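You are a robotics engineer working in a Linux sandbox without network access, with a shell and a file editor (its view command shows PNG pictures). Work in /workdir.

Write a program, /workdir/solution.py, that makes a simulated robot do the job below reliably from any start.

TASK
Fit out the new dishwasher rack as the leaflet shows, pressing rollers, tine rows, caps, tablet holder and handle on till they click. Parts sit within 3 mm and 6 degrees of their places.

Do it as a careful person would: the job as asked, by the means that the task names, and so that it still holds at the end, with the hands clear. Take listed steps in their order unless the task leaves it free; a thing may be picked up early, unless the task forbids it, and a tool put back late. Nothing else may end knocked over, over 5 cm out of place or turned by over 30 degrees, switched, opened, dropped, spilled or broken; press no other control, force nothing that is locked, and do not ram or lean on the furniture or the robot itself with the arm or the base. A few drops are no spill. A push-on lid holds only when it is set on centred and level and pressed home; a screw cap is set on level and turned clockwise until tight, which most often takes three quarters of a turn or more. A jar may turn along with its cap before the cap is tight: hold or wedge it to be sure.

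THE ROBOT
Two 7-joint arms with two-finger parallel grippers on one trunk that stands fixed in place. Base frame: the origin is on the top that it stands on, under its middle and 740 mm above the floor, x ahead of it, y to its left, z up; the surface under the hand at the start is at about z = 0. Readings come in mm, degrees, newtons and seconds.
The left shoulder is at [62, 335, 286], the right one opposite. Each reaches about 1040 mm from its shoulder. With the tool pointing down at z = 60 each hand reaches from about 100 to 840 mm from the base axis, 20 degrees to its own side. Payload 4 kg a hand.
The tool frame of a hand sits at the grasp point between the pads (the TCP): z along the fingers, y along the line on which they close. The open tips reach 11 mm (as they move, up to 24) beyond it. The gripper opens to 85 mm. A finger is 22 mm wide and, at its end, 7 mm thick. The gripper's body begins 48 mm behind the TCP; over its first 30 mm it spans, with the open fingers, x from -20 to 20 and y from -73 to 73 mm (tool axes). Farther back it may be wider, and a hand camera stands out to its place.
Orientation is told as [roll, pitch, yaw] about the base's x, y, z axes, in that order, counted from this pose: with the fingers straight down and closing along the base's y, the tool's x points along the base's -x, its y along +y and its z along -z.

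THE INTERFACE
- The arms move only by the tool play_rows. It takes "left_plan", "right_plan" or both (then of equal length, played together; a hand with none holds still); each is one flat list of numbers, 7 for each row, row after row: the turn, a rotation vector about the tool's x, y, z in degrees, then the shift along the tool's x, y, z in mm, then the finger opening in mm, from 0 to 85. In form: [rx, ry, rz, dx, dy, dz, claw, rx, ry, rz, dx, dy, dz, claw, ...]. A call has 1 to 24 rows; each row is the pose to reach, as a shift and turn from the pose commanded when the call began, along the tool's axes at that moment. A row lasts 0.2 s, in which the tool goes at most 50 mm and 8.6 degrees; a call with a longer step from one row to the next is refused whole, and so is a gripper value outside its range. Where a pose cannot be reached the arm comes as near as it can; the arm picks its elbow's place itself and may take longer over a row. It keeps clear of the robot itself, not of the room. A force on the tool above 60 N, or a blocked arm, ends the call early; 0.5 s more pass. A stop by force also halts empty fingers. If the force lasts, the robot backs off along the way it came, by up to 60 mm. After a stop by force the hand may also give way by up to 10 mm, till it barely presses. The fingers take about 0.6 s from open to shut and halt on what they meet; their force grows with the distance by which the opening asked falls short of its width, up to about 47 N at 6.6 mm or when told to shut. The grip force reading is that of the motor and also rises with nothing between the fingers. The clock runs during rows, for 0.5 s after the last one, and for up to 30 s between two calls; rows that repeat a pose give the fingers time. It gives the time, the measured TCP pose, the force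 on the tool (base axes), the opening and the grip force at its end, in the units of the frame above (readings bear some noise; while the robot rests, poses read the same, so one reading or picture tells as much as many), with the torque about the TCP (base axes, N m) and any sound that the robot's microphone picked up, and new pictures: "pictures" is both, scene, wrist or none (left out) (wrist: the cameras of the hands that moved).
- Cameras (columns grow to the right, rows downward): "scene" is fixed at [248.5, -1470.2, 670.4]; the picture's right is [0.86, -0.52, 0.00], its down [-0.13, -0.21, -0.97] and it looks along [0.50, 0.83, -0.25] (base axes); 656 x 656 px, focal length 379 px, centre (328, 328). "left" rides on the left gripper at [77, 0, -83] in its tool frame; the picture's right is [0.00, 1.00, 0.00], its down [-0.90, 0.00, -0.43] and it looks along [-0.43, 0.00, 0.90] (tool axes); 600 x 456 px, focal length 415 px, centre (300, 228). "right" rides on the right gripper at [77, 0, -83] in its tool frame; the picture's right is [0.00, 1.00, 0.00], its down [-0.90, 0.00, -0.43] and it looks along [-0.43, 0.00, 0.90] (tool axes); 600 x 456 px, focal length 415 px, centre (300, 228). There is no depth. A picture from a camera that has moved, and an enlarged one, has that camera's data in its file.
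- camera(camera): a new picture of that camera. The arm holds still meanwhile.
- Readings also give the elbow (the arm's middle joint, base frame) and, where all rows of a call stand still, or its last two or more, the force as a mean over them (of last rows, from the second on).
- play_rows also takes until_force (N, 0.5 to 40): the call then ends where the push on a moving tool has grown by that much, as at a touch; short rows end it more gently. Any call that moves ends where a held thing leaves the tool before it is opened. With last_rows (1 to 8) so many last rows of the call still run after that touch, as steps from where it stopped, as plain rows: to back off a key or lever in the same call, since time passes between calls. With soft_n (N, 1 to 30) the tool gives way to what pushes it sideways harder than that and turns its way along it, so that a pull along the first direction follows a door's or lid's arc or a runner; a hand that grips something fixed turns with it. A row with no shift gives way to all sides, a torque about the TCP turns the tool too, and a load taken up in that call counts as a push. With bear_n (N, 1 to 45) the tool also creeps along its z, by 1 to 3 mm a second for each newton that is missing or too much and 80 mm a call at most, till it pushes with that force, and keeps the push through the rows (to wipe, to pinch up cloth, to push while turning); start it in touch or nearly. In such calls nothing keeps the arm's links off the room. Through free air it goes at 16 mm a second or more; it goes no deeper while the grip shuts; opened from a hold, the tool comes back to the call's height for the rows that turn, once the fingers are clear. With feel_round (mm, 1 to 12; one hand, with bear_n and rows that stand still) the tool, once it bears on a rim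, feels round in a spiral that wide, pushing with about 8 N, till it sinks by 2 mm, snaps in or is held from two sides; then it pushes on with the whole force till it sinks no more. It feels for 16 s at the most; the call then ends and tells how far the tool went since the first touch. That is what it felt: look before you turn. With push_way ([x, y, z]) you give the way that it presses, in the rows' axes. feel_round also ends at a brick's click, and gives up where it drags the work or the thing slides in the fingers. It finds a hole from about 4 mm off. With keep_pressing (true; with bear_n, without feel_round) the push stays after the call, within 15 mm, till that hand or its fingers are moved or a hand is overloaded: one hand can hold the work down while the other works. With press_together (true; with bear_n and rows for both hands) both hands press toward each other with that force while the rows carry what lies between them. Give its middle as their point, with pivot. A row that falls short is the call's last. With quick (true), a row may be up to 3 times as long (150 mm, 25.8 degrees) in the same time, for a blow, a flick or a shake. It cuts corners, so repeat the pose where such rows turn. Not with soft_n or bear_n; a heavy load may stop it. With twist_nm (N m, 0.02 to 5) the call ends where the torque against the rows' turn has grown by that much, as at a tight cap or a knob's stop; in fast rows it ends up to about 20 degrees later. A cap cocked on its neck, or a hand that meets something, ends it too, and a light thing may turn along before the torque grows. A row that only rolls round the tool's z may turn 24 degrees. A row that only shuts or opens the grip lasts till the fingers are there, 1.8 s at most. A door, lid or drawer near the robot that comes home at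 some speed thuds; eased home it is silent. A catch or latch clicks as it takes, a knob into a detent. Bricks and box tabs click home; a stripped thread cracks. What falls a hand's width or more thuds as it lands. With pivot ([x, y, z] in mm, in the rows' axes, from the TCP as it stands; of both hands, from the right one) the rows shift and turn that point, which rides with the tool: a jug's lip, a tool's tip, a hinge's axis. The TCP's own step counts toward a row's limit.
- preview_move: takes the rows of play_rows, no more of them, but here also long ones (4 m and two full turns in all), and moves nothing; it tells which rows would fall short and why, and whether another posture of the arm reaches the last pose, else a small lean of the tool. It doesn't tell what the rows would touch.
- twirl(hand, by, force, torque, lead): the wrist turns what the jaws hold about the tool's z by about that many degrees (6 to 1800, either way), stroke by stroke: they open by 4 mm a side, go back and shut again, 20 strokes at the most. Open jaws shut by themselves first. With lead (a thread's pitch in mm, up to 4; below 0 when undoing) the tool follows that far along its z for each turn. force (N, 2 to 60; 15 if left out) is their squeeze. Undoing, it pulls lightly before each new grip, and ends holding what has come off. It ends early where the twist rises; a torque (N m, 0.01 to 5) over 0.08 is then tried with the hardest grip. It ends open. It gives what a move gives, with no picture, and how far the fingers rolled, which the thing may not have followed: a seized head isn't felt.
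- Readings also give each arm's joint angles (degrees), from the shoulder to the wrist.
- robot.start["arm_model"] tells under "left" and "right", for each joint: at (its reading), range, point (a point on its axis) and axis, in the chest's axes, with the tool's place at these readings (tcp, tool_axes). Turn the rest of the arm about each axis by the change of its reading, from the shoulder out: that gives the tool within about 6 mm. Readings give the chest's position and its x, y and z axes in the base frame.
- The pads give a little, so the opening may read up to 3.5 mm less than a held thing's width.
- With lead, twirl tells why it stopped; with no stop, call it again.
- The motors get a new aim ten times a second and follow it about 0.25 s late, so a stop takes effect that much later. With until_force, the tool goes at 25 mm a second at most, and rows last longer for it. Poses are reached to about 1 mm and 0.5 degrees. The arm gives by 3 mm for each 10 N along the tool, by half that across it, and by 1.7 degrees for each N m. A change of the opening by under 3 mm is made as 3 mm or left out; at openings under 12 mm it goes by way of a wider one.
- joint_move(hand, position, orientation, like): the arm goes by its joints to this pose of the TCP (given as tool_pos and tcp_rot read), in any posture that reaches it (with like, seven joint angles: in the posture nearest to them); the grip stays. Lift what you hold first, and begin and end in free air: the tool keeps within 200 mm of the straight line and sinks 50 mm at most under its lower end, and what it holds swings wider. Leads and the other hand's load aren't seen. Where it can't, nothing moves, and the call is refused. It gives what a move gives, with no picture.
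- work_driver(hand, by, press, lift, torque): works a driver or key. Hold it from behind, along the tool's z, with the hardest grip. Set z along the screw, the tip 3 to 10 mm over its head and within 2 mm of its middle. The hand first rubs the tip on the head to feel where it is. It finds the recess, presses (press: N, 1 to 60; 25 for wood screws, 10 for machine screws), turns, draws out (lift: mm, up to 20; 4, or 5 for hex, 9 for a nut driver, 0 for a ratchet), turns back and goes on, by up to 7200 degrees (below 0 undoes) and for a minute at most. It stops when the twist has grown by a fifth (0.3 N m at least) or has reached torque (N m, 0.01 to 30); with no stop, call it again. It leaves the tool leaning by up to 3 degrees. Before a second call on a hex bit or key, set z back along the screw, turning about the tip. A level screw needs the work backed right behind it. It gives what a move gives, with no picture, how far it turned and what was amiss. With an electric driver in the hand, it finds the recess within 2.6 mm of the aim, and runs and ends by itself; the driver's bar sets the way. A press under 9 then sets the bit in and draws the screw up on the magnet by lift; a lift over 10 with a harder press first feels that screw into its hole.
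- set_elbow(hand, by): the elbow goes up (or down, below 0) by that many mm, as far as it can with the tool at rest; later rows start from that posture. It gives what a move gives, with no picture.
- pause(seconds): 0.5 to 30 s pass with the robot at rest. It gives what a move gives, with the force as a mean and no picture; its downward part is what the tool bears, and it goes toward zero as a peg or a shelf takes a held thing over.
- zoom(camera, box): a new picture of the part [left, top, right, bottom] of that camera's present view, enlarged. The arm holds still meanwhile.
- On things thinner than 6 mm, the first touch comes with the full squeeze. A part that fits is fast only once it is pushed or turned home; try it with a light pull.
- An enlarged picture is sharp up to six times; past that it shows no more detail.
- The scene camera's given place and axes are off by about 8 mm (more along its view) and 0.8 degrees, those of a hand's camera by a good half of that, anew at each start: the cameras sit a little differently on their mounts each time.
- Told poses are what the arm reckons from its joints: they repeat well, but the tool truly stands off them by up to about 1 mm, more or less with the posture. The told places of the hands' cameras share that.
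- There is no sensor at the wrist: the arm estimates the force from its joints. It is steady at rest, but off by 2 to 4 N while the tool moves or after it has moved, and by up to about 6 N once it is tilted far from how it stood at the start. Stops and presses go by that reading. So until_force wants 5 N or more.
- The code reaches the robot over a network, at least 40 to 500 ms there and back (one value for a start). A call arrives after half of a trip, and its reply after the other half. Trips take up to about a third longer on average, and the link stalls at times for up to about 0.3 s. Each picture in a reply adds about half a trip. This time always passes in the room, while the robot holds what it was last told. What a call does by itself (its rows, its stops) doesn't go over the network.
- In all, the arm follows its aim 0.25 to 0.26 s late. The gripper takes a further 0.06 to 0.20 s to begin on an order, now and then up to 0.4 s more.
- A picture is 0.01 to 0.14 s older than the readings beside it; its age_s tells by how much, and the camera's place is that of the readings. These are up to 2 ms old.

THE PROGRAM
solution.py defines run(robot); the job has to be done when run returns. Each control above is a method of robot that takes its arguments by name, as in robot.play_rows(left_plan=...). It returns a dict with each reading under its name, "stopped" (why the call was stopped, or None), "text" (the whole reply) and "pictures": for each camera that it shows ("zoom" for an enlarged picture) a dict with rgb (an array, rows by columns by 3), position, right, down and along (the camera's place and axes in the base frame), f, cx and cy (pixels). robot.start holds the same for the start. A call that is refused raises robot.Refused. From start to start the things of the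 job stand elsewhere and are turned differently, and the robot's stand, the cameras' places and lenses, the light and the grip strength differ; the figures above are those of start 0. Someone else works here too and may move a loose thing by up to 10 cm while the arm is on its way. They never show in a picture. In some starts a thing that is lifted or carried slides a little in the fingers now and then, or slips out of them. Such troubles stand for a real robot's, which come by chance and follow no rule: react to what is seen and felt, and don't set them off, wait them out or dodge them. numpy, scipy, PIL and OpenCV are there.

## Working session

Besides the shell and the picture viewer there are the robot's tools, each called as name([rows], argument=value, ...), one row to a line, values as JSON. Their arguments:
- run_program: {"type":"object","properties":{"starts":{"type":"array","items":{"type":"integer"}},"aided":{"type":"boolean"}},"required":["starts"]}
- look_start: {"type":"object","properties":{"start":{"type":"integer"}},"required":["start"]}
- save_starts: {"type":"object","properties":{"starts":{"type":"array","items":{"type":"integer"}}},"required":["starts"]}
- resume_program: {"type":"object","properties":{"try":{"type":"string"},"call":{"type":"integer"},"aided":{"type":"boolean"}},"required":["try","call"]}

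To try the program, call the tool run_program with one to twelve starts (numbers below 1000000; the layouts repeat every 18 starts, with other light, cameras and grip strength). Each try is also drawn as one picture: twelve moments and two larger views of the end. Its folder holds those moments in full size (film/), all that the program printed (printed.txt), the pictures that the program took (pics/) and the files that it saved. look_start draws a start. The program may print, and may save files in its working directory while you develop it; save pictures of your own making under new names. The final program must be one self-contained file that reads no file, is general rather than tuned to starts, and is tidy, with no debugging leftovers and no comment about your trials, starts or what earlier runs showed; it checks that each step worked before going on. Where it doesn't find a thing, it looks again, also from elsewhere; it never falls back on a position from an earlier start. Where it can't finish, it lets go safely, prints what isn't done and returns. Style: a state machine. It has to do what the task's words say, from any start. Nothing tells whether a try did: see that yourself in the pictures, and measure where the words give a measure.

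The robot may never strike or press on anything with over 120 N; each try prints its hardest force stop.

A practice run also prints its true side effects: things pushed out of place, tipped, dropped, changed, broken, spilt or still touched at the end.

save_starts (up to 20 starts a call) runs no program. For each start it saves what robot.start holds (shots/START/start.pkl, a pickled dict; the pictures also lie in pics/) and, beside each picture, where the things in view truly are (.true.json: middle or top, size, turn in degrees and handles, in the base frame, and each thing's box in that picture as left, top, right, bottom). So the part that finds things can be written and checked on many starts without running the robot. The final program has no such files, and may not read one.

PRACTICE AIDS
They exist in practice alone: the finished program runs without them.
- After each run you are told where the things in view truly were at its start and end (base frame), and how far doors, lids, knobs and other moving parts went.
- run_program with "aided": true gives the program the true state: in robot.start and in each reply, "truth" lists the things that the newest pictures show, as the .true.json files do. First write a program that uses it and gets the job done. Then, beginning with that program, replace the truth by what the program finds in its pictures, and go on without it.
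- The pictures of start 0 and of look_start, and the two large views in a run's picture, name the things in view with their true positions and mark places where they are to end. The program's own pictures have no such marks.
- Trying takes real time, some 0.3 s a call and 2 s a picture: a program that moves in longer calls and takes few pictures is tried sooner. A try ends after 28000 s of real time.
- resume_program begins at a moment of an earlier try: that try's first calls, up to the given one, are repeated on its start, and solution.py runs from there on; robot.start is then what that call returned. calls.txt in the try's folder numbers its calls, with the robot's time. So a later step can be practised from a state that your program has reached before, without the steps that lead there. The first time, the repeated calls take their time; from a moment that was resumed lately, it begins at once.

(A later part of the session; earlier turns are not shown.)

```bash
cd /workdir && grep -n ">>>" runs/049_start132/log.txt; n=$(grep -n "slipped out" runs/049_start132/log.txt | head -1 | cut -d: -f1); sed -n "$((n-60)),$((n+40))p" runs/049_start132/log.txt | cut -c1-230
```

```text
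164:>>> fitted a roller clip
280:>>> fitted a roller clip
387:>>> fitted a roller clip
567:>>> roller clip: it slipped out
901:>>> stopping: no roller clip was found
904:>>> not fitted: roller clip, tine row, tine row, tine row, tine row, prong cap, prong cap, prong cap, prong cap, prong cap, prong cap, tablet holder, cutlery holder, cutlery divider, handle
    #322 play  n=5 p[742.7 434.7  50.6] F[ 2.7 -0.2 -1. ] w76.5/0 
    #323 play  n=3 p[741.8 434.5  85. ] F[ 3.6 -1.4 -0.5] w76.5/0 
    #324 play  n=1 p[741.8 434.5  84.7] F[ 3.5 -1.3 -0.4] w85.2/0 
== inspect  #324 t=674 cpu=95
    #325 play  n=2 p[742.5 435.5 121.7] F[ 4.4 -0.1 -0.9] w85.2/0 
    #326 join  n=0 p[675.6 404.2 143.3] F[ 4.9  0.4 -0.7] w85.2/0 
    #327 play {'until_force': 7.0} n=13 p[675.4 404.8  86.1] F[ 3.6 -0.2  0.4] w85.2/0 
    #328 camera
    #329 play  n=3 p[675.7 405.3 155.5] F[ 5.1 -2.9 -1.7] w85.2/0 
    VAULT [ 11.9  39.7   4.  115.1 -58.9 -38.3 -13.3] [-21.9  68.4   0.   27.4 -21.2  85.4  -1.2] leans [3. 3. 3. 3. 3.] j2 [41.5 46.3 51.1 55.9 60.7] lack 0.0
    #330 join  n=0 p[763.3 364.5 159.3] F[ 3.4  0.6 -1.7] w85.2/0 
    #331 join  n=0 p[819.3 338.6 150.1] F[ 2.4 -1.3 -0.1] w85.2/0 
    #332 join  n=0 p[846.4 339.8 148.8] F[ 2.2 -1.5 -1.1] w85.2/0 
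    #333 join  n=0 p[843.5 368.3 149. ] F[ 3.9 -1.3 -0.2] w85.2/0 
    #334 join  n=0 p[812.7 421.  150.4] F[ 1.6 -0.1 -0.6] w85.2/0 
    #335 join  n=0 p[750.5 488.1 133.4] F[ 2.2  0.1 -1.1] w85.2/0 
    #336 play {'until_force': 7.0} n=4 p[750.7 486.5 119.3] F[1.5 0.2 0.1] w85.2/0 
    #337 camera
      fit tried roller clip sup 0.77 n344 d[-0.1 -0.4 -1.1  0.1 -0.7 -0.1] at[753.4 441.9  19.5] z[-0. -0.  1.] hol []
      fit tried roller clip sup 0.78 n348 d[ 2.1  1.  -0.9  0.4 -0.6 -5.9] at[753.4 441.9  19.5] z[-0. -0.  1.] hol []
      fit tried roller clip sup 0.45 n366 d[ 0.4 -0.7  3.9 -1.9  4.   6. ] at[757.5 444.5  15.1] z[ 0.9  0.5 -0.1] hol []
      fit tried roller clip sup 0.78 n348 d[-0.7 -1.7 -0.9  0.4 -0.7 -5.9] at[753.4 441.9  19.5] z[-0. -0.  1.] hol []
      fit tried roller clip sup 0.36 n351 d[-2.  -4.1 -3.9  3.5  3.4 -8.2] at[755.  445.8  16.6] z[-0.1  0.1 -1. ] hol []
      fit tried roller clip sup 0.64 n356 d[ 0.3 -0.  -9.6 -0.1  0.5  0. ] at[753.5 441.8   9.9] z[ 0.  0. -1.] hol []
      fit tried roller clip sup 0.64 n352 d[ 0.3 -0.  -9.6 -0.1  0.5 -0. ] at[753.5 441.8   9.9] z[ 0.  0. -1.] hol []
      fit tried roller clip sup 0.33 n351 d[-5.9 -3.8 -6.  -7.4 13.2 -0.3] at[752.3 441.2  13.3] z[-0.8 -0.5  0.3] hol []
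      fit tried roller clip sup 0.64 n351 d[ 0.3 -0.  -9.6 -0.2  0.5  0. ] at[753.5 441.8   9.9] z[ 0.  0. -1.] hol []
      fit tried roller clip sup 0.78 n348 d[-0.5 -4.9  2.9 -3.3 -3.9  2.4] at[753.4 441.9  19.5] z[-0. -0.  1.] hol []
      fit tried roller clip sup 0.77 n344 d[ 0.   0.1  9.5  0.1 -0.5 -0. ] at[753.4 441.9  19.5] z[-0. -0.  1.] hol []
      fit tried roller clip sup 0.77 n348 d[ 0.   0.1  9.6  0.2 -0.5  0. ] at[753.4 441.9  19.5] z[-0. -0.  1.] hol []
      fit tried roller clip sup 0.46 n357 d[ 4.5  3.1  1.3  0.3 -1.3  0.7] at[756.9 444.5  15. ] z[ 0.8  0.5 -0.3] hol []
      fit tried roller clip sup 0.77 n348 d[ 0.   0.1  9.6  0.2 -0.5  0. ] at[753.4 441.9  19.5] z[-0. -0.  1.] hol []
      fit tried roller clip sup 0.64 n351 d[ 0.3 -0.  -9.6 -0.2  0.4 -0. ] at[753.5 441.8   9.9] z[ 0.  0. -1.] hol []
      fit level roller clip sup 0.77 n348 d[ 0.1 -0.  -0.1 -0.1 -0.1 -0.1] at[753.4 441.9  19.4] 
      fit level roller clip sup 0.80 n348 d[-0.2  0.  -0.4  0.  -0.  -0.4] at[753.2 441.9  20. ] 
   truth roller clip [ 0.2  0.9 -1. ] 0 mine 0 [4.0, 37.0]
== prepare  #337 t=698 cpu=98
   plan S1.0 h1 7u/0>7u/0 g76,76 part-in-tool [ 2.5  0.  11.1] pick [749.8 440.   26.1] place [338.  424.9  25.2]
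== grasp  #337 t=698 cpu=99
    #338 play  n=2 p[751.  486.8 135.6] F[ 0.9 -0.1 -1.6] w85.2/0 
    #339 join  n=0 p[750.5 440.6 119.6] F[ 1.1  0.  -0.8] w85.2/0 
    #340 play {'until_force': 7.0} n=8 p[749.  439.8  85.4] F[ 2.3 -1.5  0.3] w85.2/0 
    #341 camera
      fit grasp roller clip sup 0.58 n174 d[ 0.6  0.4 -0.   0.8 -1.2  0.9] at[753.5 442.1  20. ] 
    #342 play  n=1 p[749.1 439.9  85.6] F[ 2.3 -1.5  0.3] w76.5/0 
    #343 play {'until_force': 7.0} n=8 p[749.6 439.9  51.5] F[2.5 0.  0.4] w76.5/0 
    #344 play {'until_force': 7.0} n=8 p[750.5 440.1  25.7] F[ 2.1 -1.3 -0.6] w76.5/0 
    #345 play  n=2 p[750.6 440.1  26.1] F[ 2.1 -1.3 -0.6] w76.5/0 
    #346 play  n=2 p[750.5 440.1  26. ] F[ 2.1 -1.3 -0.6] w76.5/0 
    #347 play  n=1 p[750.5 439.9  26.5] F[ 2.4 -0.9 -0.3] w68.0/36 
    #348 play {'until_force': 15.0} n=4 p[750.2 439.8  41.1] F[ 1.3 -0.8 -3.4] w68.0/36 
== carry  #348 t=719 cpu=100
    #349 play  n=3 p[750.6 440.4 124.2] F[ 2.  -0.9 -1.7] w68.0/36 
    #350 join  n=0 p[565.5 468.7 125.8] F[ 3.  -1.1 -0.5] w68.0/36 
    #351 join  n=0 p[338.2 424.9 125.1] F[ 3.1 -0.1 -0.3] w59.2/0 {'stopped': 'stopped (left hand): the held thing left the tool; the commanded pose is now the measured one', 'stopped (left hand)': 'the held thing left the tool; t
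== lose  #351 t=728 cpu=100
    #352 play  n=1 p[338.2 424.9 124.9] F[ 3.2 -0.1 -0.3] w59.2/0 
    #353 play  n=5 p[337.6 424.8 150. ] F[ 2.1 -1.1 -1.1] w59.2/0 
    #354 play  n=3 p[338.2 425.  185.4] F[ 2.5 -1.  -1.2] w59.2/0 
    #355 play  n=1 p[338.2 425.  185.3] F[ 1.1 -1.  -1.1] w85.2/0 
>>> roller clip: it slipped out
== look_round  #355 t=734 cpu=100
    #356 join  n=0 p[351.6 477.4 252.7] F[ 2.4 -0.1 -1.4] w85.2/0 
    #357 camera
    #358 join  n=0 p[280.8 408.8 251.6] F[3. 1. 0.] w85.2/0 
    #359 camera
      fit follow rack sup 0.94 n1803 d[ 0.1  0.3 -0.3 -0.1  0.   0. ] at[481.  332.4  43.7] 
== choose  #359 t=741 cpu=104
== inspect  #359 t=741 cpu=104
    #360 join  n=0 p[382.1 374.5 210.5] F[ 1.4  1.1 -0.6] w85.2/0 
    #361 join  n=0 p[456.1 262.8 135.2] F[ 2.3  0.6 -1.1] w85.2/0 
    #362 play {'until_force': 7.0} n=7 p[455.4 263.  110.6] F[2.1 0.7 0.9] w85.2/0 
    #363 camera
    #364 play  n=2 p[455.9 263.7 142.6] F[ 1.5  0.3 -2.2] w85.2/0 
    #365 join  n=0 p[380.1 284.2 133.1] F[ 1.1 -1.8 -2.1] w85.2/0 
    #366 join  n=0 p[378.3 201.5 131.2] F[ 3.2  0.1 -0.5] w85.2/0 
    #367 play {'until_force': 7.0} n=5 p[378.8 202.6 115.7] F[ 3.  -1.3 -0.3] w85.2/0 
    #368 camera
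      fit tried roller clip sup 0.13 n307 d[ 2.6 -2.6  2.4 -2.4 -6.3 -6.7] at[426.9 211.   20.8] z[-0.3 -0.1  1. ] hol []
      fit tried roller clip sup 0.17 n249 d[-1.1 -5.6  1.7  9.7 -2.7  4.5] at[426.2 208.4  23.3] z[ 0.3  0.3 -0.9] hol []
      fit tried roller clip sup 0.13 n292 d[-1.  -2.6  1.5 -1.3  8.3  4.1] at[427.8 205.9  25.4] z[-0.1 -0.3  0.9] hol []
   truth prong cap [45.4 40.5  7.7] 90 mine 14 [4.0, 18.0]
== look_round  #368 t=765 cpu=106
    #369 play  n=2 p[378.8 202.6 132. ] F[ 2.3 -0.9 -2.1] w85.2/0 
    #370 join  n=0 p[421.  305.9 141.9] F[ 2.1 -0.9 -0.4] w85.2/0 
    #371 join  n=0 p[489.7 284.4 241.1] F[ 0.1 -0.8 -1.3] w85.2/0 
    #372 camera
    #373 join  n=0 p[407.8 189.9 257.2] F[ 4.7  0.  -0.9] w85.2/0 
    #374 camera
      fit follow rack sup 0.93 n2244 d[-0.3 -0.1  0.1  0.   0.   0. ] at[480.7 332.2  44.1] 
== choose  #374 t=775 cpu=110
== search  #374 t=775 cpu=110
    #375 join  n=0 p[636.7 342.1 322.8] F[ 2.  -2.3 -1.1] w85.2/0 
    #376 join  n=0 p[739.2 586.1 396.5] F[ 2.4 -0.5 -0.5] w85.2/0 
    #377 camera
    #378 join  n=0 p[672.2 485.1 406.1] F[ 3.8 -0.1 -2.5] w85.2/0 
    #379 join  n=0 p[574.  409.  396.8] F[ 2.9 -0.9  0.2] w85.2/0 
    #380 camera
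    #381 join  n=0 p[404.5 239.5 396.8] F[4.2 0.9 0.4] w85.2/0 
    #382 camera
    #383 join  n=0 p[335.  136.1 393.3] F[ 2.1 -0.3 -0.2] w85.2/0 
```

```bash
cd /workdir && grep -c VAULT runs/049_*/log.txt; grep -E "REFUSED|UNLIKE|LINK|VAULT" runs/049_*/log.txt | cut -c1-250 | head -50
```

```text
runs/049_start124/log.txt:28
runs/049_start125/log.txt:22
runs/049_start126/log.txt:18
runs/049_start127/log.txt:12
runs/049_start128/log.txt:8
runs/049_start129/log.txt:14
runs/049_start130/log.txt:16
runs/049_start131/log.txt:34
runs/049_start132/log.txt:10
runs/049_start133/log.txt:11
runs/049_start134/log.txt:22
runs/049_start135/log.txt:4
runs/049_start124/log.txt:    VAULT [-22.6  48.4   1.8  68.5  -6.1  75.7 -19.5] [ -4.3  29.5   0.  131.3 -64.8 -25.1  -6.9] leans [6. 6. 6. 6. 6.] j2 [39.2 36.1 32.9 29.8 26.6] lack 0.0
runs/049_start124/log.txt:    VAULT [  7.5  24.7  15.3 130.1 -76.3 -16.7   5.3] [-28.6  49.5   0.   66.9  -9.3  73.9 -33.8] leans [3. 3. 3. 3. 3.] j2 [25.8 30.  34.1 38.2 42.3] lack 0.0
runs/049_start124/log.txt:    VAULT [-17.6  64.2   1.9  31.5 -16.7  76.4 -42.6] [-20.6  47.6   0.  102.9  57.1 -27.6  21.4] leans [3. 3. 3. 6. 6.] j2 [58.4 55.7 52.9 47.1 44.4] lack 0.0
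runs/049_start124/log.txt:    VAULT [-25.7  41.7  -7.7 101.7  69.2 -20.   10.6] [ -5.1  65.2   0.   39.2  10.6  64.4 136.6] leans [3. 3. 3. 3. 3.] j2 [42.6 46.5 50.4 54.3 58.2] lack 0.0
runs/049_start124/log.txt:    VAULT [-11.9  57.1   1.4  49.5  -7.5  84.5 -31.7] [-17.6  37.4   0.  133.7  20.4 -39.2  -4. ] leans [6. 9. 9. 9. 9.] j2 [47.8 41.5 38.3 35.  31.7] lack 0.0
runs/049_start124/log.txt:    VAULT [-17.3  33.    0.8 133.2  23.8 -34.8  -8. ] [-17.4  56.9   0.   50.9 -10.9  80.4 -45.8] leans [6. 6. 6. 6. 6.] j2 [31.  35.  38.9 42.9 46.9] lack 0.0
runs/049_start124/log.txt:    VAULT [-26.3  68.5  -4.1  26.3 -23.8  73.9  -7.1] [-18.4  53.2   0.  104.3  24.3 -37.4  23.1] leans [6. 6. 6. 6. 6.] j2 [59.9 57.4 54.8 52.3 49.7] lack 0.0
runs/049_start124/log.txt:    VAULT [-20.1  45.3  -2.7 104.5  27.4 -29.6  20.1] [ -6.   68.1   0.   29.9  15.6  65.  136.1] leans [3. 3. 3. 3. 3.] j2 [46.1 49.9 53.7 57.5 61.3] lack 0.0
runs/049_start124/log.txt:    VAULT [-0.5 31.5 -1.6 91.8  1.8 50.2 45.9] [ 11.4  21.4   0.  139.  -53.  -23.2 -49. ] leans [0. 3. 3.] j2 [29.  23.5 20.9] lack 0.0
runs/049_start124/log.txt:    VAULT [ 10.4  21.4  -0.9 139.3 -51.8 -23.6 -49.9] [-1.6 40.6  0.  89.7  0.  49.8 16.6] leans [3. 6. 6.] j2 [23.2 25.  29.8] lack 0.0
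runs/049_start124/log.txt:    VAULT [ 3.5 60.1  0.6 34.1 11.1 97.2  3.9] [-18.8  28.2   0.  124.4  64.7 -25.8  27.6] leans [0. 0. 0. 0. 0.] j2 [54.8 49.5 44.1 38.8 33.5] lack 0.0
runs/049_start124/log.txt:    VAULT [-20.   28.3  -1.3 124.3  64.9 -25.4  28. ] [ -4.1  46.9   0.   66.4   0.   66.6 109.1] leans [0. 0. 0. 0. 0.] j2 [31.4 34.5 37.6 40.7 43.8] lack 0.0
runs/049_start124/log.txt:    VAULT [ 43.7  53.5  -3.8  68.6 -28.1  92.1 -39.2] [-18.   31.7   0.  122.8  75.9 -32.2 -36.1] leans [9. 9. 9. 9. 6.] j2 [40.9 37.2 33.6 30.  29.4] lack 0.0
runs/049_start124/log.txt:    VAULT [-20.9  29.1  -3.7 122.3  80.5 -29.8 -40.7] [-10.1  39.5   0.   75.9 -14.7  67.2 -61.8] leans [0. 0. 0. 0. 0.] j2 [30.8 32.6 34.3 36.  37.8] lack 0.0
runs/049_start124/log.txt:    VAULT [ -9.8  39.4   0.6  76.  -15.1  67.2 -61.2] [ 38.3  44.5   0.  133.4 -70.2 -63.1  14.2] leans [6. 9. 9. 9. 9.] j2 [34.3 32.1 33.  33.8 34.7] lack 0.0
runs/049_start124/log.txt:    VAULT [ 40.1  41.7   3.  133.6 -70.8 -59.9  16.1] [  0.6  40.6   0.   79.2   0.   60.2 119.4] leans [6. 6. 6. 6. 6.] j2 [35.5 35.3 35.2 35.  34.8] lack 0.0
runs/049_start124/log.txt:    VAULT [ 54.8  33.6  -1.9 114.9  33.2  71.2  22.3] [-15.2  29.7   0.  128.3  67.5 -32.2 -29.1] leans [9. 9. 9.] j2 [23.6 22.7 21.7] lack 0.0
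runs/049_start124/log.txt:    VAULT [  8.   18.9   2.7 134.3  -7.5 -11.8  78.6] [-22.5  31.1   0.  106.5 -51.2  46.5  35.2] leans [3. 3. 3.] j2 [19.  22.  25.1] lack 0.0
runs/049_start124/log.txt:    VAULT [ 35.5  20.4 -23.6 131.1  72.9  33.9 149.3] [  4.7  37.5   0.  133.8  77.2 -42.4 -12. ] leans [ 9. 12. 12.] j2 [15.7 16.9 21.2] lack 0.0
runs/049_start124/log.txt:    VAULT [ -6.8  27.5 -15.2 131.2  94.2 -33.4 -33.4] [33.5 51.4  0.  76.4 36.  83.3 41.1] leans [6. 6. 6. 6. 6.] j2 [25.5 29.5 33.4 37.4 41.4] lack 0.0
runs/049_start124/log.txt:    VAULT [-12.1  71.4   2.8  26.8   2.2  46.7  -4. ] [-10.2  67.1   0.   76.2 -20.3 -28.9  15. ] leans [3. 6. 6.] j2 [67.3 63.2 62.1] lack 0.0
runs/049_start124/log.txt:    VAULT [ -8.3  59.6   3.6  77.9 -22.4 -22.4  15.2] [ -18.7   75.6    0.    30.   -24.3   33.3 -145.9] leans [6. 6. 6.] j2 [57.6 61.6 65.6] lack 0.0
runs/049_start124/log.txt:    REFUSED joint_move it found no way there; nothing moved {'position': array([759.1, 211.4, 163.1]), 'orientation': array([  15. ,    6.9, -107.3]), 'like': array([ 12. ,  66.9,   0.3,  63.7,   8.9,  34.1, -90.5])} [ -17.6
runs/049_start124/log.txt:    VAULT [-36.2  62.2  -2.   38.3 -24.2  87.4  11.2] [-40.2  38.1   0.  120.6  69.8 -39.   27.5] leans [6. 6. 6. 6. 6.] j2 [52.2 48.2 44.1 40.1 36.1] lack 0.0
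runs/049_start124/log.txt:    VAULT [-42.6  34.   -3.  119.7  75.8 -36.   20.7] [ -18.2   53.2    0.    55.3    0.1   71.5 -116.6] leans [0. 0. 3. 3. 3.] j2 [37.2 40.4 40.6 43.8 47. ] lack 0.0
runs/049_start124/log.txt:    VAULT [-38.7  58.3   0.   47.1 -31.   71.5  11.5] [-21.1  48.9   0.  128.2  -0.6 -61.6   2.5] leans [9. 9. 9. 9. 9.] j2 [47.7 46.2 44.6 43.  41.5] lack 0.0
runs/049_start124/log.txt:    VAULT [-22.4  47.5  -1.5 128.3  -1.1 -60.1   3.6] [-19.9  59.    0.   39.3   3.3  74.9 -25.7] leans [6. 6. 6. 6. 6. 6. 3.] j2 [42.9 44.4 45.8 47.2 48.7 50.1 54.6] lack 0.0
runs/049_start124/log.txt:    VAULT [ 66.6  27.9  -1.9 125.    7.5  64.3   4.2] [-32.7  53.5   0.  105.6  46.6 -36.2 -19.1] leans [15. 15. 15. 15. 12.] j2 [17.2 21.4 25.7 30.  37.3] lack 0.0
runs/049_start124/log.txt:    VAULT [-43.   38.6  -0.8 107.6  88.5 -37.9   6.7] [-11.4  64.6   0.   34.1  15.4  82.3  16.9] leans [0. 0. 0. 3. 3.] j2 [42.9 47.3 51.6 52.9 57.2] lack 0.0
runs/049_start125/log.txt:    VAULT [10.5 56.3 -2.3 51.4  8.3 82.  44.1] [ 17.   37.6   0.  133.9 -19.9 -39.4   3.9] leans [9. 9. 9. 9. 9.] j2 [44.2 41.1 38.  34.9 31.8] lack 0.0
runs/049_start125/log.txt:    VAULT [ 17.7  33.2   0.9 133.5 -21.7 -34.9   5.9] [19.7 49.8  0.  66.5 16.7 66.8 38.8] leans [6. 6. 6. 6. 6.] j2 [30.  32.7 35.5 38.3 41. ] lack 0.0
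runs/049_start125/log.txt:    VAULT [-24.9  51.5   0.   61.7 -32.3  58.    3.7] [-23.9  46.3   0.  109.8  54.9 -32.8  27.5] leans [6. 6. 6.] j2 [44.2 42.9 41.6] lack 0.0
runs/049_start125/log.txt:    VAULT [-32.   38.9 -11.6 108.4  66.5 -22.2  17.1] [ -5.6  58.7   0.   53.6  11.1  56.3 136.8] leans [3. 3. 3.] j2 [40.9 45.8 50.8] lack 0.0
runs/049_start125/log.txt:    VAULT [24.5 40.8 -0.9 82.1 12.4 64.4 23.4] [  9.1  26.1   0.  136.2  37.9 -19.9 -18.6] leans [6. 6. 6.] j2 [31.1 27.5 23.8] lack 0.0
runs/049_start125/log.txt:    VAULT [  1.4  22.6  -9.3 134.4  41.8 -13.2 -22.2] [31.1 41.7  0.  83.8 16.7 60.9 25.4] leans [3. 3. 3.] j2 [24.4 29.1 33.9] lack 0.0
runs/049_start125/log.txt:    VAULT [-26.   61.1   1.2  44.2 -31.1  66.    0.3] [  8.8  55.9   0.   98.  -67.5 -45.8  -1.6] leans [3. 6. 6. 6. 6.] j2 [57.2 53.4 52.5 51.6 50.8] lack 0.0
runs/049_start125/log.txt:    VAULT [ 10.3  49.    2.6  98.5 -74.3 -42.2   6.5] [ -6.5  61.3   0.   50.2  17.   51.4 -45.3] leans [3. 3. 6. 6. 6.] j2 [48.  50.1 49.1 51.2 53.2] lack 0.0
runs/049_start125/log.txt:    VAULT [-21.5  30.9   0.2 101.4   0.3  47.5  -8.2] [-24.8  56.2   0.   98.8 -22.6 -34.8  -1.6] leans [6. 6. 6.] j2 [31.2 37.5 43.9] lack 0.0
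runs/049_start125/log.txt:    VAULT [-24.8  49.    0.   99.2 -27.6 -28.4   4.4] [-22.8  61.6   0.   48.3  21.2  48.8   3.4] leans [3. 3. 3.] j2 [49.2 52.3 55.5] lack 0.0
runs/049_start125/log.txt:      LINK 59 j[-40.6  62.1   0.6  70.7 -90.5  26.3 112.5]
runs/049_start125/log.txt:      LINK 59 j[-40.6  62.1   0.6  70.6 -90.5  26.3 112.5]
runs/049_start125/log.txt:      LINK 55 j[-41.6  65.8  -0.9  69.6 -94.4  25.9 117.8]
runs/049_start125/log.txt:      LINK 52 j[-41.9  68.6  -1.6  68.7 -97.7  25.7 122.1]
runs/049_start125/log.txt:      LINK 52 j[-41.9  68.6  -1.6  68.7 -97.7  25.8 122.6]
runs/049_start125/log.txt:      LINK 52 j[-41.9  68.5  -1.6  68.7 -97.7  25.8 122.7]
runs/049_start125/log.txt:      LINK 54 j[-41.7  66.9  -1.2  69.3 -95.7  26.  120.1]
runs/049_start125/log.txt:    VAULT [-2.1 39.3 -2.1 84.9  1.1 55.1 55.8] [-24.2  26.4   0.  134.5  74.4 -32.7  40.5] leans [3. 3. 3.] j2 [33.1 29.9 26.6] lack 0.0
runs/049_start125/log.txt:    VAULT [-26.1  24.3  -2.3 133.9  77.9 -30.9  36.6] [-18.   42.9   0.   76.2 -23.4  67.7   1.6] leans [3. 3. 3. 3. 3.] j2 [24.4 27.5 30.6 33.7 36.8] lack 0.0
runs/049_start125/log.txt:    VAULT [ 79.2  31.1  -1.6 109.1  39.2  56.2 -45.6] [  1.5  49.1   0.  138.9  83.7 -58.6   9.3] leans [12. 15. 18. 18. 18.] j2 [22.1 22.1 22.1 25.1 28.1] lack 0.0
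runs/049_start125/log.txt:    VAULT [ -7.5  38.2 -11.  138.6  92.  -52.1  -4.8] [ -4.3  52.4   0.   71.9 -17.5  89.5 -24. ] leans [15. 15. 18. 18. 18. 18. 18.] j2 [25.  26.8 25.5 27.3 29.1 30.9 32.6] lack 0.0
```

```bash
cd /workdir && grep -E "REFUSED|UNLIKE" runs/049_*/log.txt | cut -c1-330; grep -E "LINK" runs/049_*/log.txt | awk '{print $1,$3}' | sort | uniq -c | sort -k3 -n | head; grep "   cam" runs/04[49]_*/log.txt | cut -c1-120; grep "fit survey" runs/04[49]_*/log.txt | cut -c1-150; cat dev/show.py; ls runs/049_start132 runs/049_start132/pics | head -40
```

```text
runs/049_start124/log.txt:    REFUSED joint_move it found no way there; nothing moved {'position': array([759.1, 211.4, 163.1]), 'orientation': array([  15. ,    6.9, -107.3]), 'like': array([ 12. ,  66.9,   0.3,  63.7,   8.9,  34.1, -90.5])} [ -17.6   71.     4.6   29.4  -27.    38.  -147.8]
runs/049_start126/log.txt:    REFUSED joint_move it found no way there; nothing moved {'position': array([766.6, 350.9, 191.3]), 'orientation': array([  -1.4,    7.1, -136.9]), 'like': array([  1.5,  70.1,   1.8,  43.4,   4.8,  62.6, -46.2])} [ -21.7   71.8    4.3   18.9  -25.    59.3 -142.4]
runs/049_start132/log.txt:      UNLIKE [-47.  -31.1 -62.8  92.5  16.1 117.6 106.9] [ 63.2  24.5   0.6 134.   13.3  64.9  36.6]
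runs/049_start132/log.txt:      UNLIKE [  3.7  -8.9 -31.9  99.1  12.5 115.   70.3] [ 38.6   8.1  -5.3 133.2  13.   68.8  49.9]
runs/049_start135/log.txt:    REFUSED joint_move it found no way there; nothing moved {'position': array([746.3, 446.5, 135.4]), 'orientation': array([ -0.9,  -3.7, 133.9]), 'like': array([-7.3, 70.9,  3. , 32.4,  0.7, 78.1, 54.3])} [ -4.4  65.7   4.8  32.2  11.3  64.4 137.3]
      3 runs/049_start125/log.txt: 52
      1 runs/049_start125/log.txt: 54
      1 runs/049_start125/log.txt: 55
      2 runs/049_start125/log.txt: 59
      3 runs/049_start126/log.txt: 92
      1 runs/049_start126/log.txt: 96
runs/044_start112/log.txt:   cam [ 1.1  1.6  5.6 -0.3  0.4 -0. ] 1.0014241278247389 [('rack', 0.91), ('tray', 0.91), ('t
runs/044_start113/log.txt:   cam [-1.5  3.3  5.5  0.1  0.2 -0.3] 0.9996599358463863 [('rack', 0.93), ('tray', 0.88), ('t
runs/044_start114/log.txt:   cam [-1.2  1.8  4.4  0.2 -0.   0.4] 1.0018285073768753 [('rack', 0.95), ('tray', 0.97), ('t
runs/044_start115/log.txt:   cam [-1.5  2.9 -5.2  0.1  0.5  0.2] 0.9999551329204599 [('rack', 0.94), ('tray', 0.91), ('t
runs/044_start116/log.txt:   cam [ 2.2  0.9 -5.3  0.2 -0.6  0.1] 1.0014443045341606 [('rack', 0.94), ('tray', 0.96), ('t
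runs/044_start117/log.txt:   cam [-1.5  1.  -2.7 -0.  -0.1 -0.3] 0.9989773866559974 [('rack', 0.93), ('tray', 0.97), ('t
runs/044_start118/log.txt:   cam [-8.2 -4.1 -0.8 -0.4  0.4  0. ] 0.9997592912298598 [('rack', 0.94), ('tray', 0.95), ('t
runs/044_start119/log.txt:   cam [ 1.5 -4.4 -7.7 -0.   0.3  0.1] 1.0011305821674599 [('rack', 0.94), ('tray', 0.96), ('t
runs/044_start120/log.txt:   cam [-1.1  4.2  0.9  0.  -0.3  0.3] 1.000347173096222 [('rack', 0.94), ('tray', 0.87), ('tr
runs/044_start121/log.txt:   cam [-1.5  1.8 -0.7  0.1  0.   0.6] 1.0008365805919652 [('rack', 0.91), ('tray', 0.9), ('tr
runs/044_start122/log.txt:   cam [-3.6  0.9 -2.3  0.6  0.4 -0.1] 0.9992685092503655 [('rack', 0.94), ('tray', 0.89), ('t
runs/044_start123/log.txt:   cam [-2.8 -2.4 -1.2  0.5  0.1  0.1] 1.0000630004144704 [('rack', 0.96), ('tray', 0.93), ('t
runs/049_start124/log.txt:   cam [-2.7  2.4  2.7 -0.1 -0.1  0. ] 0.998881968586736 [('rack', 0.93), ('tray', 0.9), ('tra
runs/049_start125/log.txt:   cam [ 1.  -3.7  3.1 -0.  -0.   0. ] 1.000428438335729 [('rack', 0.93), ('tray', 0.96), ('tr
runs/049_start126/log.txt:   cam [ 2.4  0.7 -1.5  0.1  0.  -0.4] 0.9973296611284569 [('rack', 0.92), ('tray', 0.88), ('t
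runs/049_start127/log.txt:   cam [ 1.   0.5 -3.3 -0.4  0.2 -0.3] 1.0006324661946784 [('rack', 0.95), ('tray', 0.93), ('t
runs/049_start128/log.txt:   cam [ 2.3 -2.3  2.7 -0.2 -0.4 -0.2] 1.0003105366840788 [('rack', 0.92), ('tray', 0.94), ('t
runs/049_start129/log.txt:   cam [ 2.3  4.7  0.6 -0.  -0.1  0. ] 0.9984617084383635 [('rack', 0.94), ('tray', 0.91), ('t
runs/049_start130/log.txt:   cam [-2.6  3.5  0.5  0.   0.1  0.3] 1.0017061089505612 [('rack', 0.94), ('tray', 0.91), ('t
runs/049_start131/log.txt:   cam [-4.4  2.4  3.  -0.3  0.   0.4] 1.0047606099658852 [('rack', 0.94), ('tray', 0.91), ('t
runs/049_start132/log.txt:   cam [-2.4  3.9  4.3 -0.1  0.1  0.4] 0.9999836201224148 [('rack', 0.94), ('tray', 0.98), ('t
runs/049_start133/log.txt:   cam [-2.1 -0.7 -3.5  0.1 -0.3  0. ] 0.9989116810635025 [('rack', 0.93), ('tray', 0.94), ('t
runs/049_start134/log.txt:   cam [-1.8  1.8  4.8  0.1  0.1  0.5] 1.0029300822649603 [('rack', 0.95), ('tray', 0.96), ('t
runs/049_start135/log.txt:   cam [-1.8 -3.8  4.3 -0.1 -0.2 -0.3] 1.0027962493061495 [('rack', 0.83), ('tray', 0.88), ('t
runs/044_start112/log.txt:      fit survey rack sup 0.91 n9623 d[ 7.6  2.2 -0.  -0.  -0.  -0.2] at[518.  381.2  44. ] 
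runs/044_start113/log.txt:      fit survey rack sup 0.93 n9442 d[ 4.6 -0.7 -0.   0.  -0.  -0.3] at[498.9 369.3  44. ] 
runs/044_start114/log.txt:      fit survey rack sup 0.95 n9675 d[-0.2  0.5  0.  -0.  -0.1 -0.1] at[484.  328.5  44. ] 
runs/044_start115/log.txt:      fit survey rack sup 0.94 n9620 d[ 2.2 -0.  -0.1 -0.   0.1 -0. ] at[458.9 399.7  43.9] 
runs/044_start116/log.txt:      fit survey rack sup 0.94 n9551 d[-4.8 -3.5 -0.   0.  -0.2 -0.1] at[529.9 311.6  44. ] 
runs/044_start117/log.txt:      fit survey rack sup 0.93 n9651 d[-1.  -4.3  0.1  0.  -0.  -0.1] at[451.5 398.   44.1] 
runs/044_start118/log.txt:      fit survey rack sup 0.94 n9831 d[-3.4 -2.2  0.  -0.   0.   0. ] at[501.5 337.6  44. ] 
runs/044_start119/log.txt:      fit survey rack sup 0.94 n9581 d[-3.   2.9 -0.  -0.  -0.1  0. ] at[536.1 329.6  44. ] 
runs/044_start120/log.txt:      fit survey rack sup 0.94 n9488 d[-0.8 -4.7 -0.1 -0.  -0.1  0. ] at[531.2 337.   43.9] 
runs/044_start121/log.txt:      fit survey rack sup 0.91 n9883 d[-1.4 -0.4  0.1 -0.   0.1 -0.2] at[504.3 353.2  44.1] 
runs/044_start122/log.txt:      fit survey rack sup 0.94 n9537 d[-3.3  1.4  0.  -0.   0.1  0. ] at[468.6 400.1  44. ] 
runs/044_start123/log.txt:      fit survey rack sup 0.96 n9729 d[-6.   3.3 -0.1  0.  -0.  -0. ] at[465.6 382.1  43.9] 
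runs/049_start124/log.txt:      fit survey rack sup 0.93 n9632 d[ 1.1 -3.8 -0.   0.   0.  -0. ] at[493.2 360.9  44. ] 
runs/049_start125/log.txt:      fit survey rack sup 0.93 n9702 d[-0.9  3.8 -0.  -0.  -0.  -0.1] at[512.  334.7  44. ] 
runs/049_start126/log.txt:      fit survey rack sup 0.92 n9629 d[ 1.7 -0.   0.  -0.   0.  -0. ] at[461.8 394.   44. ] 
runs/049_start127/log.txt:      fit survey rack sup 0.95 n9771 d[ 4.  -2.9  0.1  0.   0.  -0. ] at[493.4 372.6  44.1] 
runs/049_start128/log.txt:      fit survey rack sup 0.92 n9904 d[-0.6 -0.6  0.  -0.1 -0.  -0. ] at[485.2 358.6  44. ] 
runs/049_start129/log.txt:      fit survey rack sup 0.94 n9749 d[ 4.3 -2.5  0.1 -0.   0.   0. ] at[464.  385.6  44.1] 
runs/049_start130/log.txt:      fit survey rack sup 0.94 n9622 d[ 0.4 -2.5  0.  -0.  -0.  -0.1] at[517.7 381.1  44. ] 
runs/049_start131/log.txt:      fit survey rack sup 0.94 n9428 d[ 1.1 -3.  -0.  -0.2  0.  -0.5] at[499. 369.  44.] 
runs/049_start132/log.txt:      fit survey rack sup 0.94 n9655 d[ 3.1 -2.2 -0.   0.   0.  -0.1] at[483.2 329.4  44. ] 
runs/049_start133/log.txt:      fit survey rack sup 0.93 n9469 d[-5.3 -3.5  0.1 -0.   0.  -0. ] at[459.3 400.   44.1] 
runs/049_start134/log.txt:      fit survey rack sup 0.95 n9545 d[-0.2  1.2  0.1 -0.  -0.  -0.7] at[528.3 311.2  44.1] 
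runs/049_start135/log.txt:      fit survey rack sup 0.83 n9528 d[-2.5 -0.6 -0.3 -0.1 -0.1  0. ] at[452.5 399.5  43.7] 
exec(open('/workdir/dev/lib.py').read())
run=Run(sys.argv[1]); ims=[]; mode=sys.argv[2]
for n in map(int,sys.argv[3:]):
    V,S,part,held=run.load(n); v=[v for v in V if v.n==n][0]
    tgt=held if held and run.rec(n)['state'] not in('grasp','release','verify','inspect') else part
    if mode=='full': im=draw(v,[b for b in [S.rack,*S.loose,*S.fitted]+([tgt] if tgt and tgt not in S.loose+S.fitted else [])])
    elif mode=='raw': im=draw(v,[])
    elif mode=='rawpart':
        px,_=v.project(apply(v.place(tgt),tgt.shape.skin)); lo=np.maximum(px.min(0)-30,0).astype(int); hi=(px.max(0)+30).astype(int); im=draw(v,[],(),3,(*lo,*hi))
    else: im=around(v,tgt,3,30,[b for b in S.bodies(S.trays) if b is not part])
    im=np.ascontiguousarray(im); cv2.putText(im,str(n),(5,18),0,.6,(255,255,255),2); ims.append(im)
cv2.imwrite('/tmp/s.png',sheet(ims,1800))
runs/049_start132:
calls.txt
film
film.png
log.txt
pics
printed.txt
rec.pkl
solution.py

runs/049_start132/pics:
000_left.json
000_left.png
000_right.json
000_right.png
000_scene.json
000_scene.png
005_left.json
005_left.png
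009_left.json
009_left.png
012_left.json
012_left.png
015_left.json
015_left.png
019_left.json
019_left.png
024_left.json
024_left.png
026_left.json
026_left.png
030_left.json
030_left.png
036_left.json
036_left.png
047_left.json
047_left.png
056_left.json
056_left.png
070_left.json
```

View /workdir/runs/049_start132/film.png

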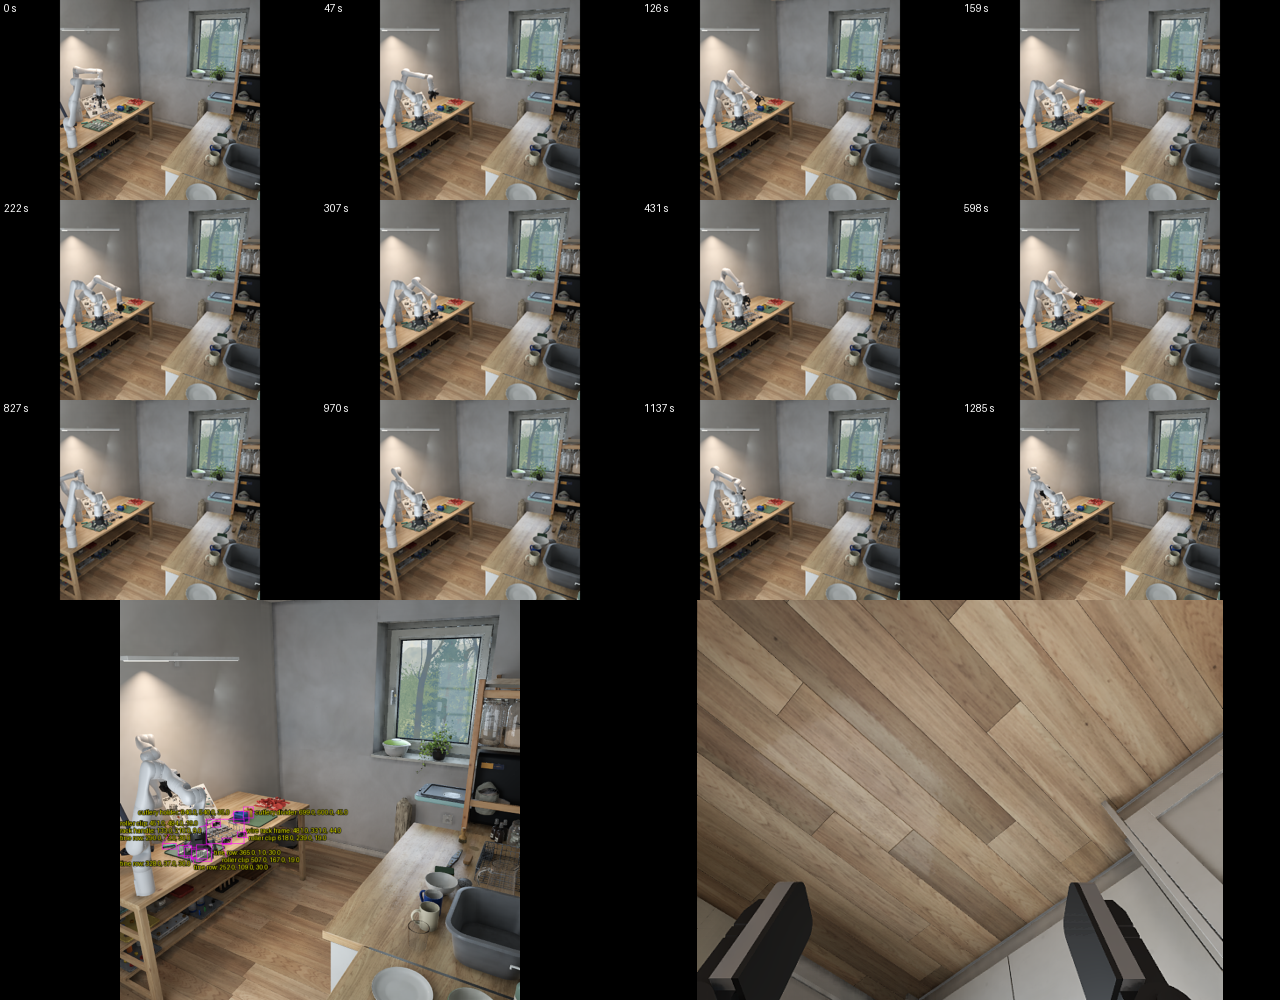

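```bash
cd /workdir && python3 dev/show.py 049_start132 raw 357 359 380 382 && cat dev/lib.py
```

```text
import glob as _g
for f in sorted(_g.glob('/workdir/src/*.py'))+['/workdir/dev/util.py']: exec(compile(open(f).read(),f,'exec'))
def truths(P):
    T={}
    for p in P:
        for t in p['truth'] or []:
            if not any(n==t['name'] and norm(np.subtract(c,t['centre']))<6 for n,c in T): T[t['name'],tuple(t['centre'])]=t
    return list(T.values())
def load(s):
    m,P=pickle.load(open(f'/workdir/data/survey{s}.pkl','rb')); cam=Camera(m); V=[View(p,cam,85) for p in P]; cam.balance(V[:4]); return cam,V,truths(P)
DEG=np.array([1,1,1,57.3,57.3,57.3])
def loadbig(s):
    cam,V,T=load(s); m,tools,r,tr,lf=pickle.load(open(f'/workdir/data/big{s}.pkl','rb')); cam.mount=m
    for v,t in zip(V,tools): v.tool=t
    return cam,V,T,Body('rack',RACK,r,STANDING),[Body('tray',TRAY,p,STANDING) for p in tr],Body('leaflet',LEAFLET,lf,STANDING)
KINDS={k.name:k for k in LEAFLET_ORDER}
BIG={'rack':RACK,'tray':TRAY,'robot':ROBOT_FEET,'leaflet':LEAFLET}
def body(l):
    if l is None: return None
    n,p,h=l; k=KINDS.get(n); return Body(k or n,k.shape if k else BIG[n],p,LOOSE,h)
class Run:
    def __init__(s,name):
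        s.dir=sorted(_g.glob(f'/workdir/runs/{name}*'))[-1]; s.R=pickle.load(open(s.dir+'/rec.pkl','rb'))
        s.files=sorted(_g.glob(s.dir+'/pics/*_left.png'),key=lambda f:int(f.split('/')[-1].split('_')[0]))[1:]
        ns=[int(l.split('#')[1].split()[0]) for l in open(s.dir+'/log.txt') if l.strip().endswith('camera')]
        s.file=dict(zip(ns,s.files[-len(ns):]))
    def rec(s,n): return [r for r in s.R if any(v[0]==n for v in r['views'])][0]
    def load(s,r):
        if isinstance(r,int): r=s.rec(r)
        c=Camera(r['cam'][0]); c.mount,c.lens,c.cast=r['cam'][1:]
        V=[]
        for n,gap,tool in r['views']:
            f=s.file[n]; j=json.load(open(f[:-3]+'json')); j['rgb']=cv2.imread(f)[...,::-1]
            v=View(j,c,gap); v.tool=tool; v.n=n; v.gap=gap; V.append(v)
        big=[body(b) for b in r['big']]; S=Scene(big[0],[b for b in big if b.kind=='tray'],big[-1]); S.loose=[body(b) for b in r['loose']]; S.fitted=[body(b) for b in r['fitted']]
        for b in S.fitted: b.seat=inverse(S.rack.pose)@b.pose
        part=body(r['part'])
        for b in S.loose+S.fitted:
            if part and b.kind is part.kind and np.allclose(b.pose,part.pose): part=b
        return V,S,part,body(r['held'])
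```

View /tmp/s.png

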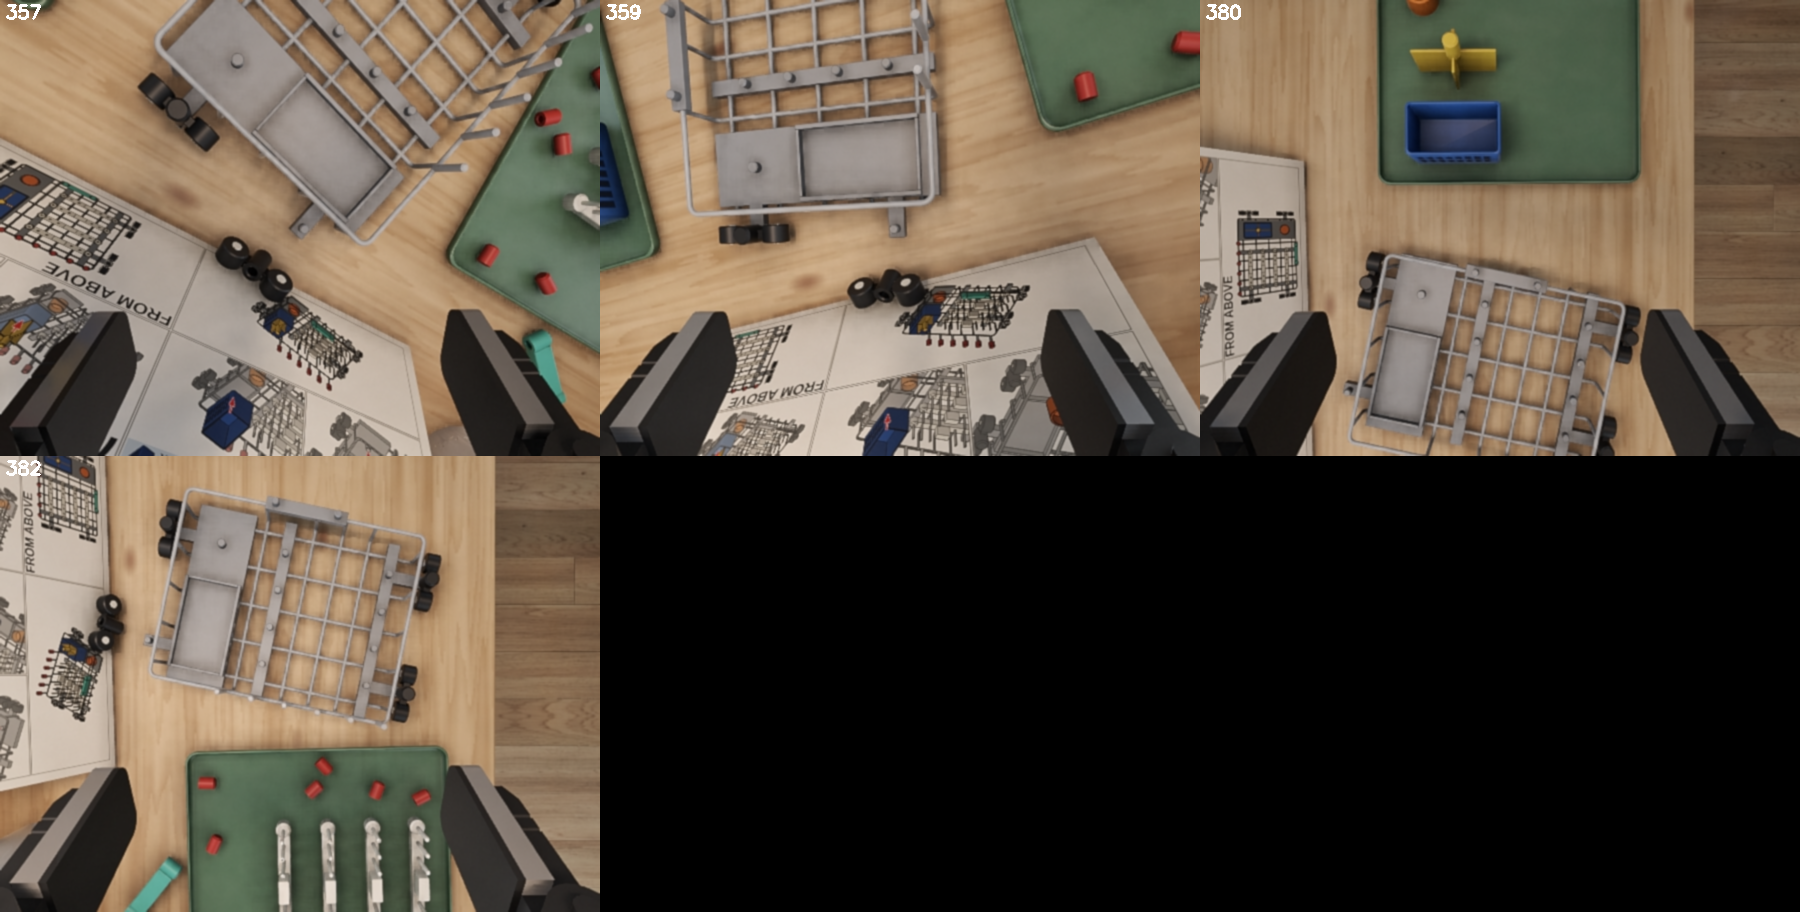

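```bash
cd /workdir && python3 dev/show.py 049_start135 full 7 9 15 18 20 23
```

```text
(no output)
```

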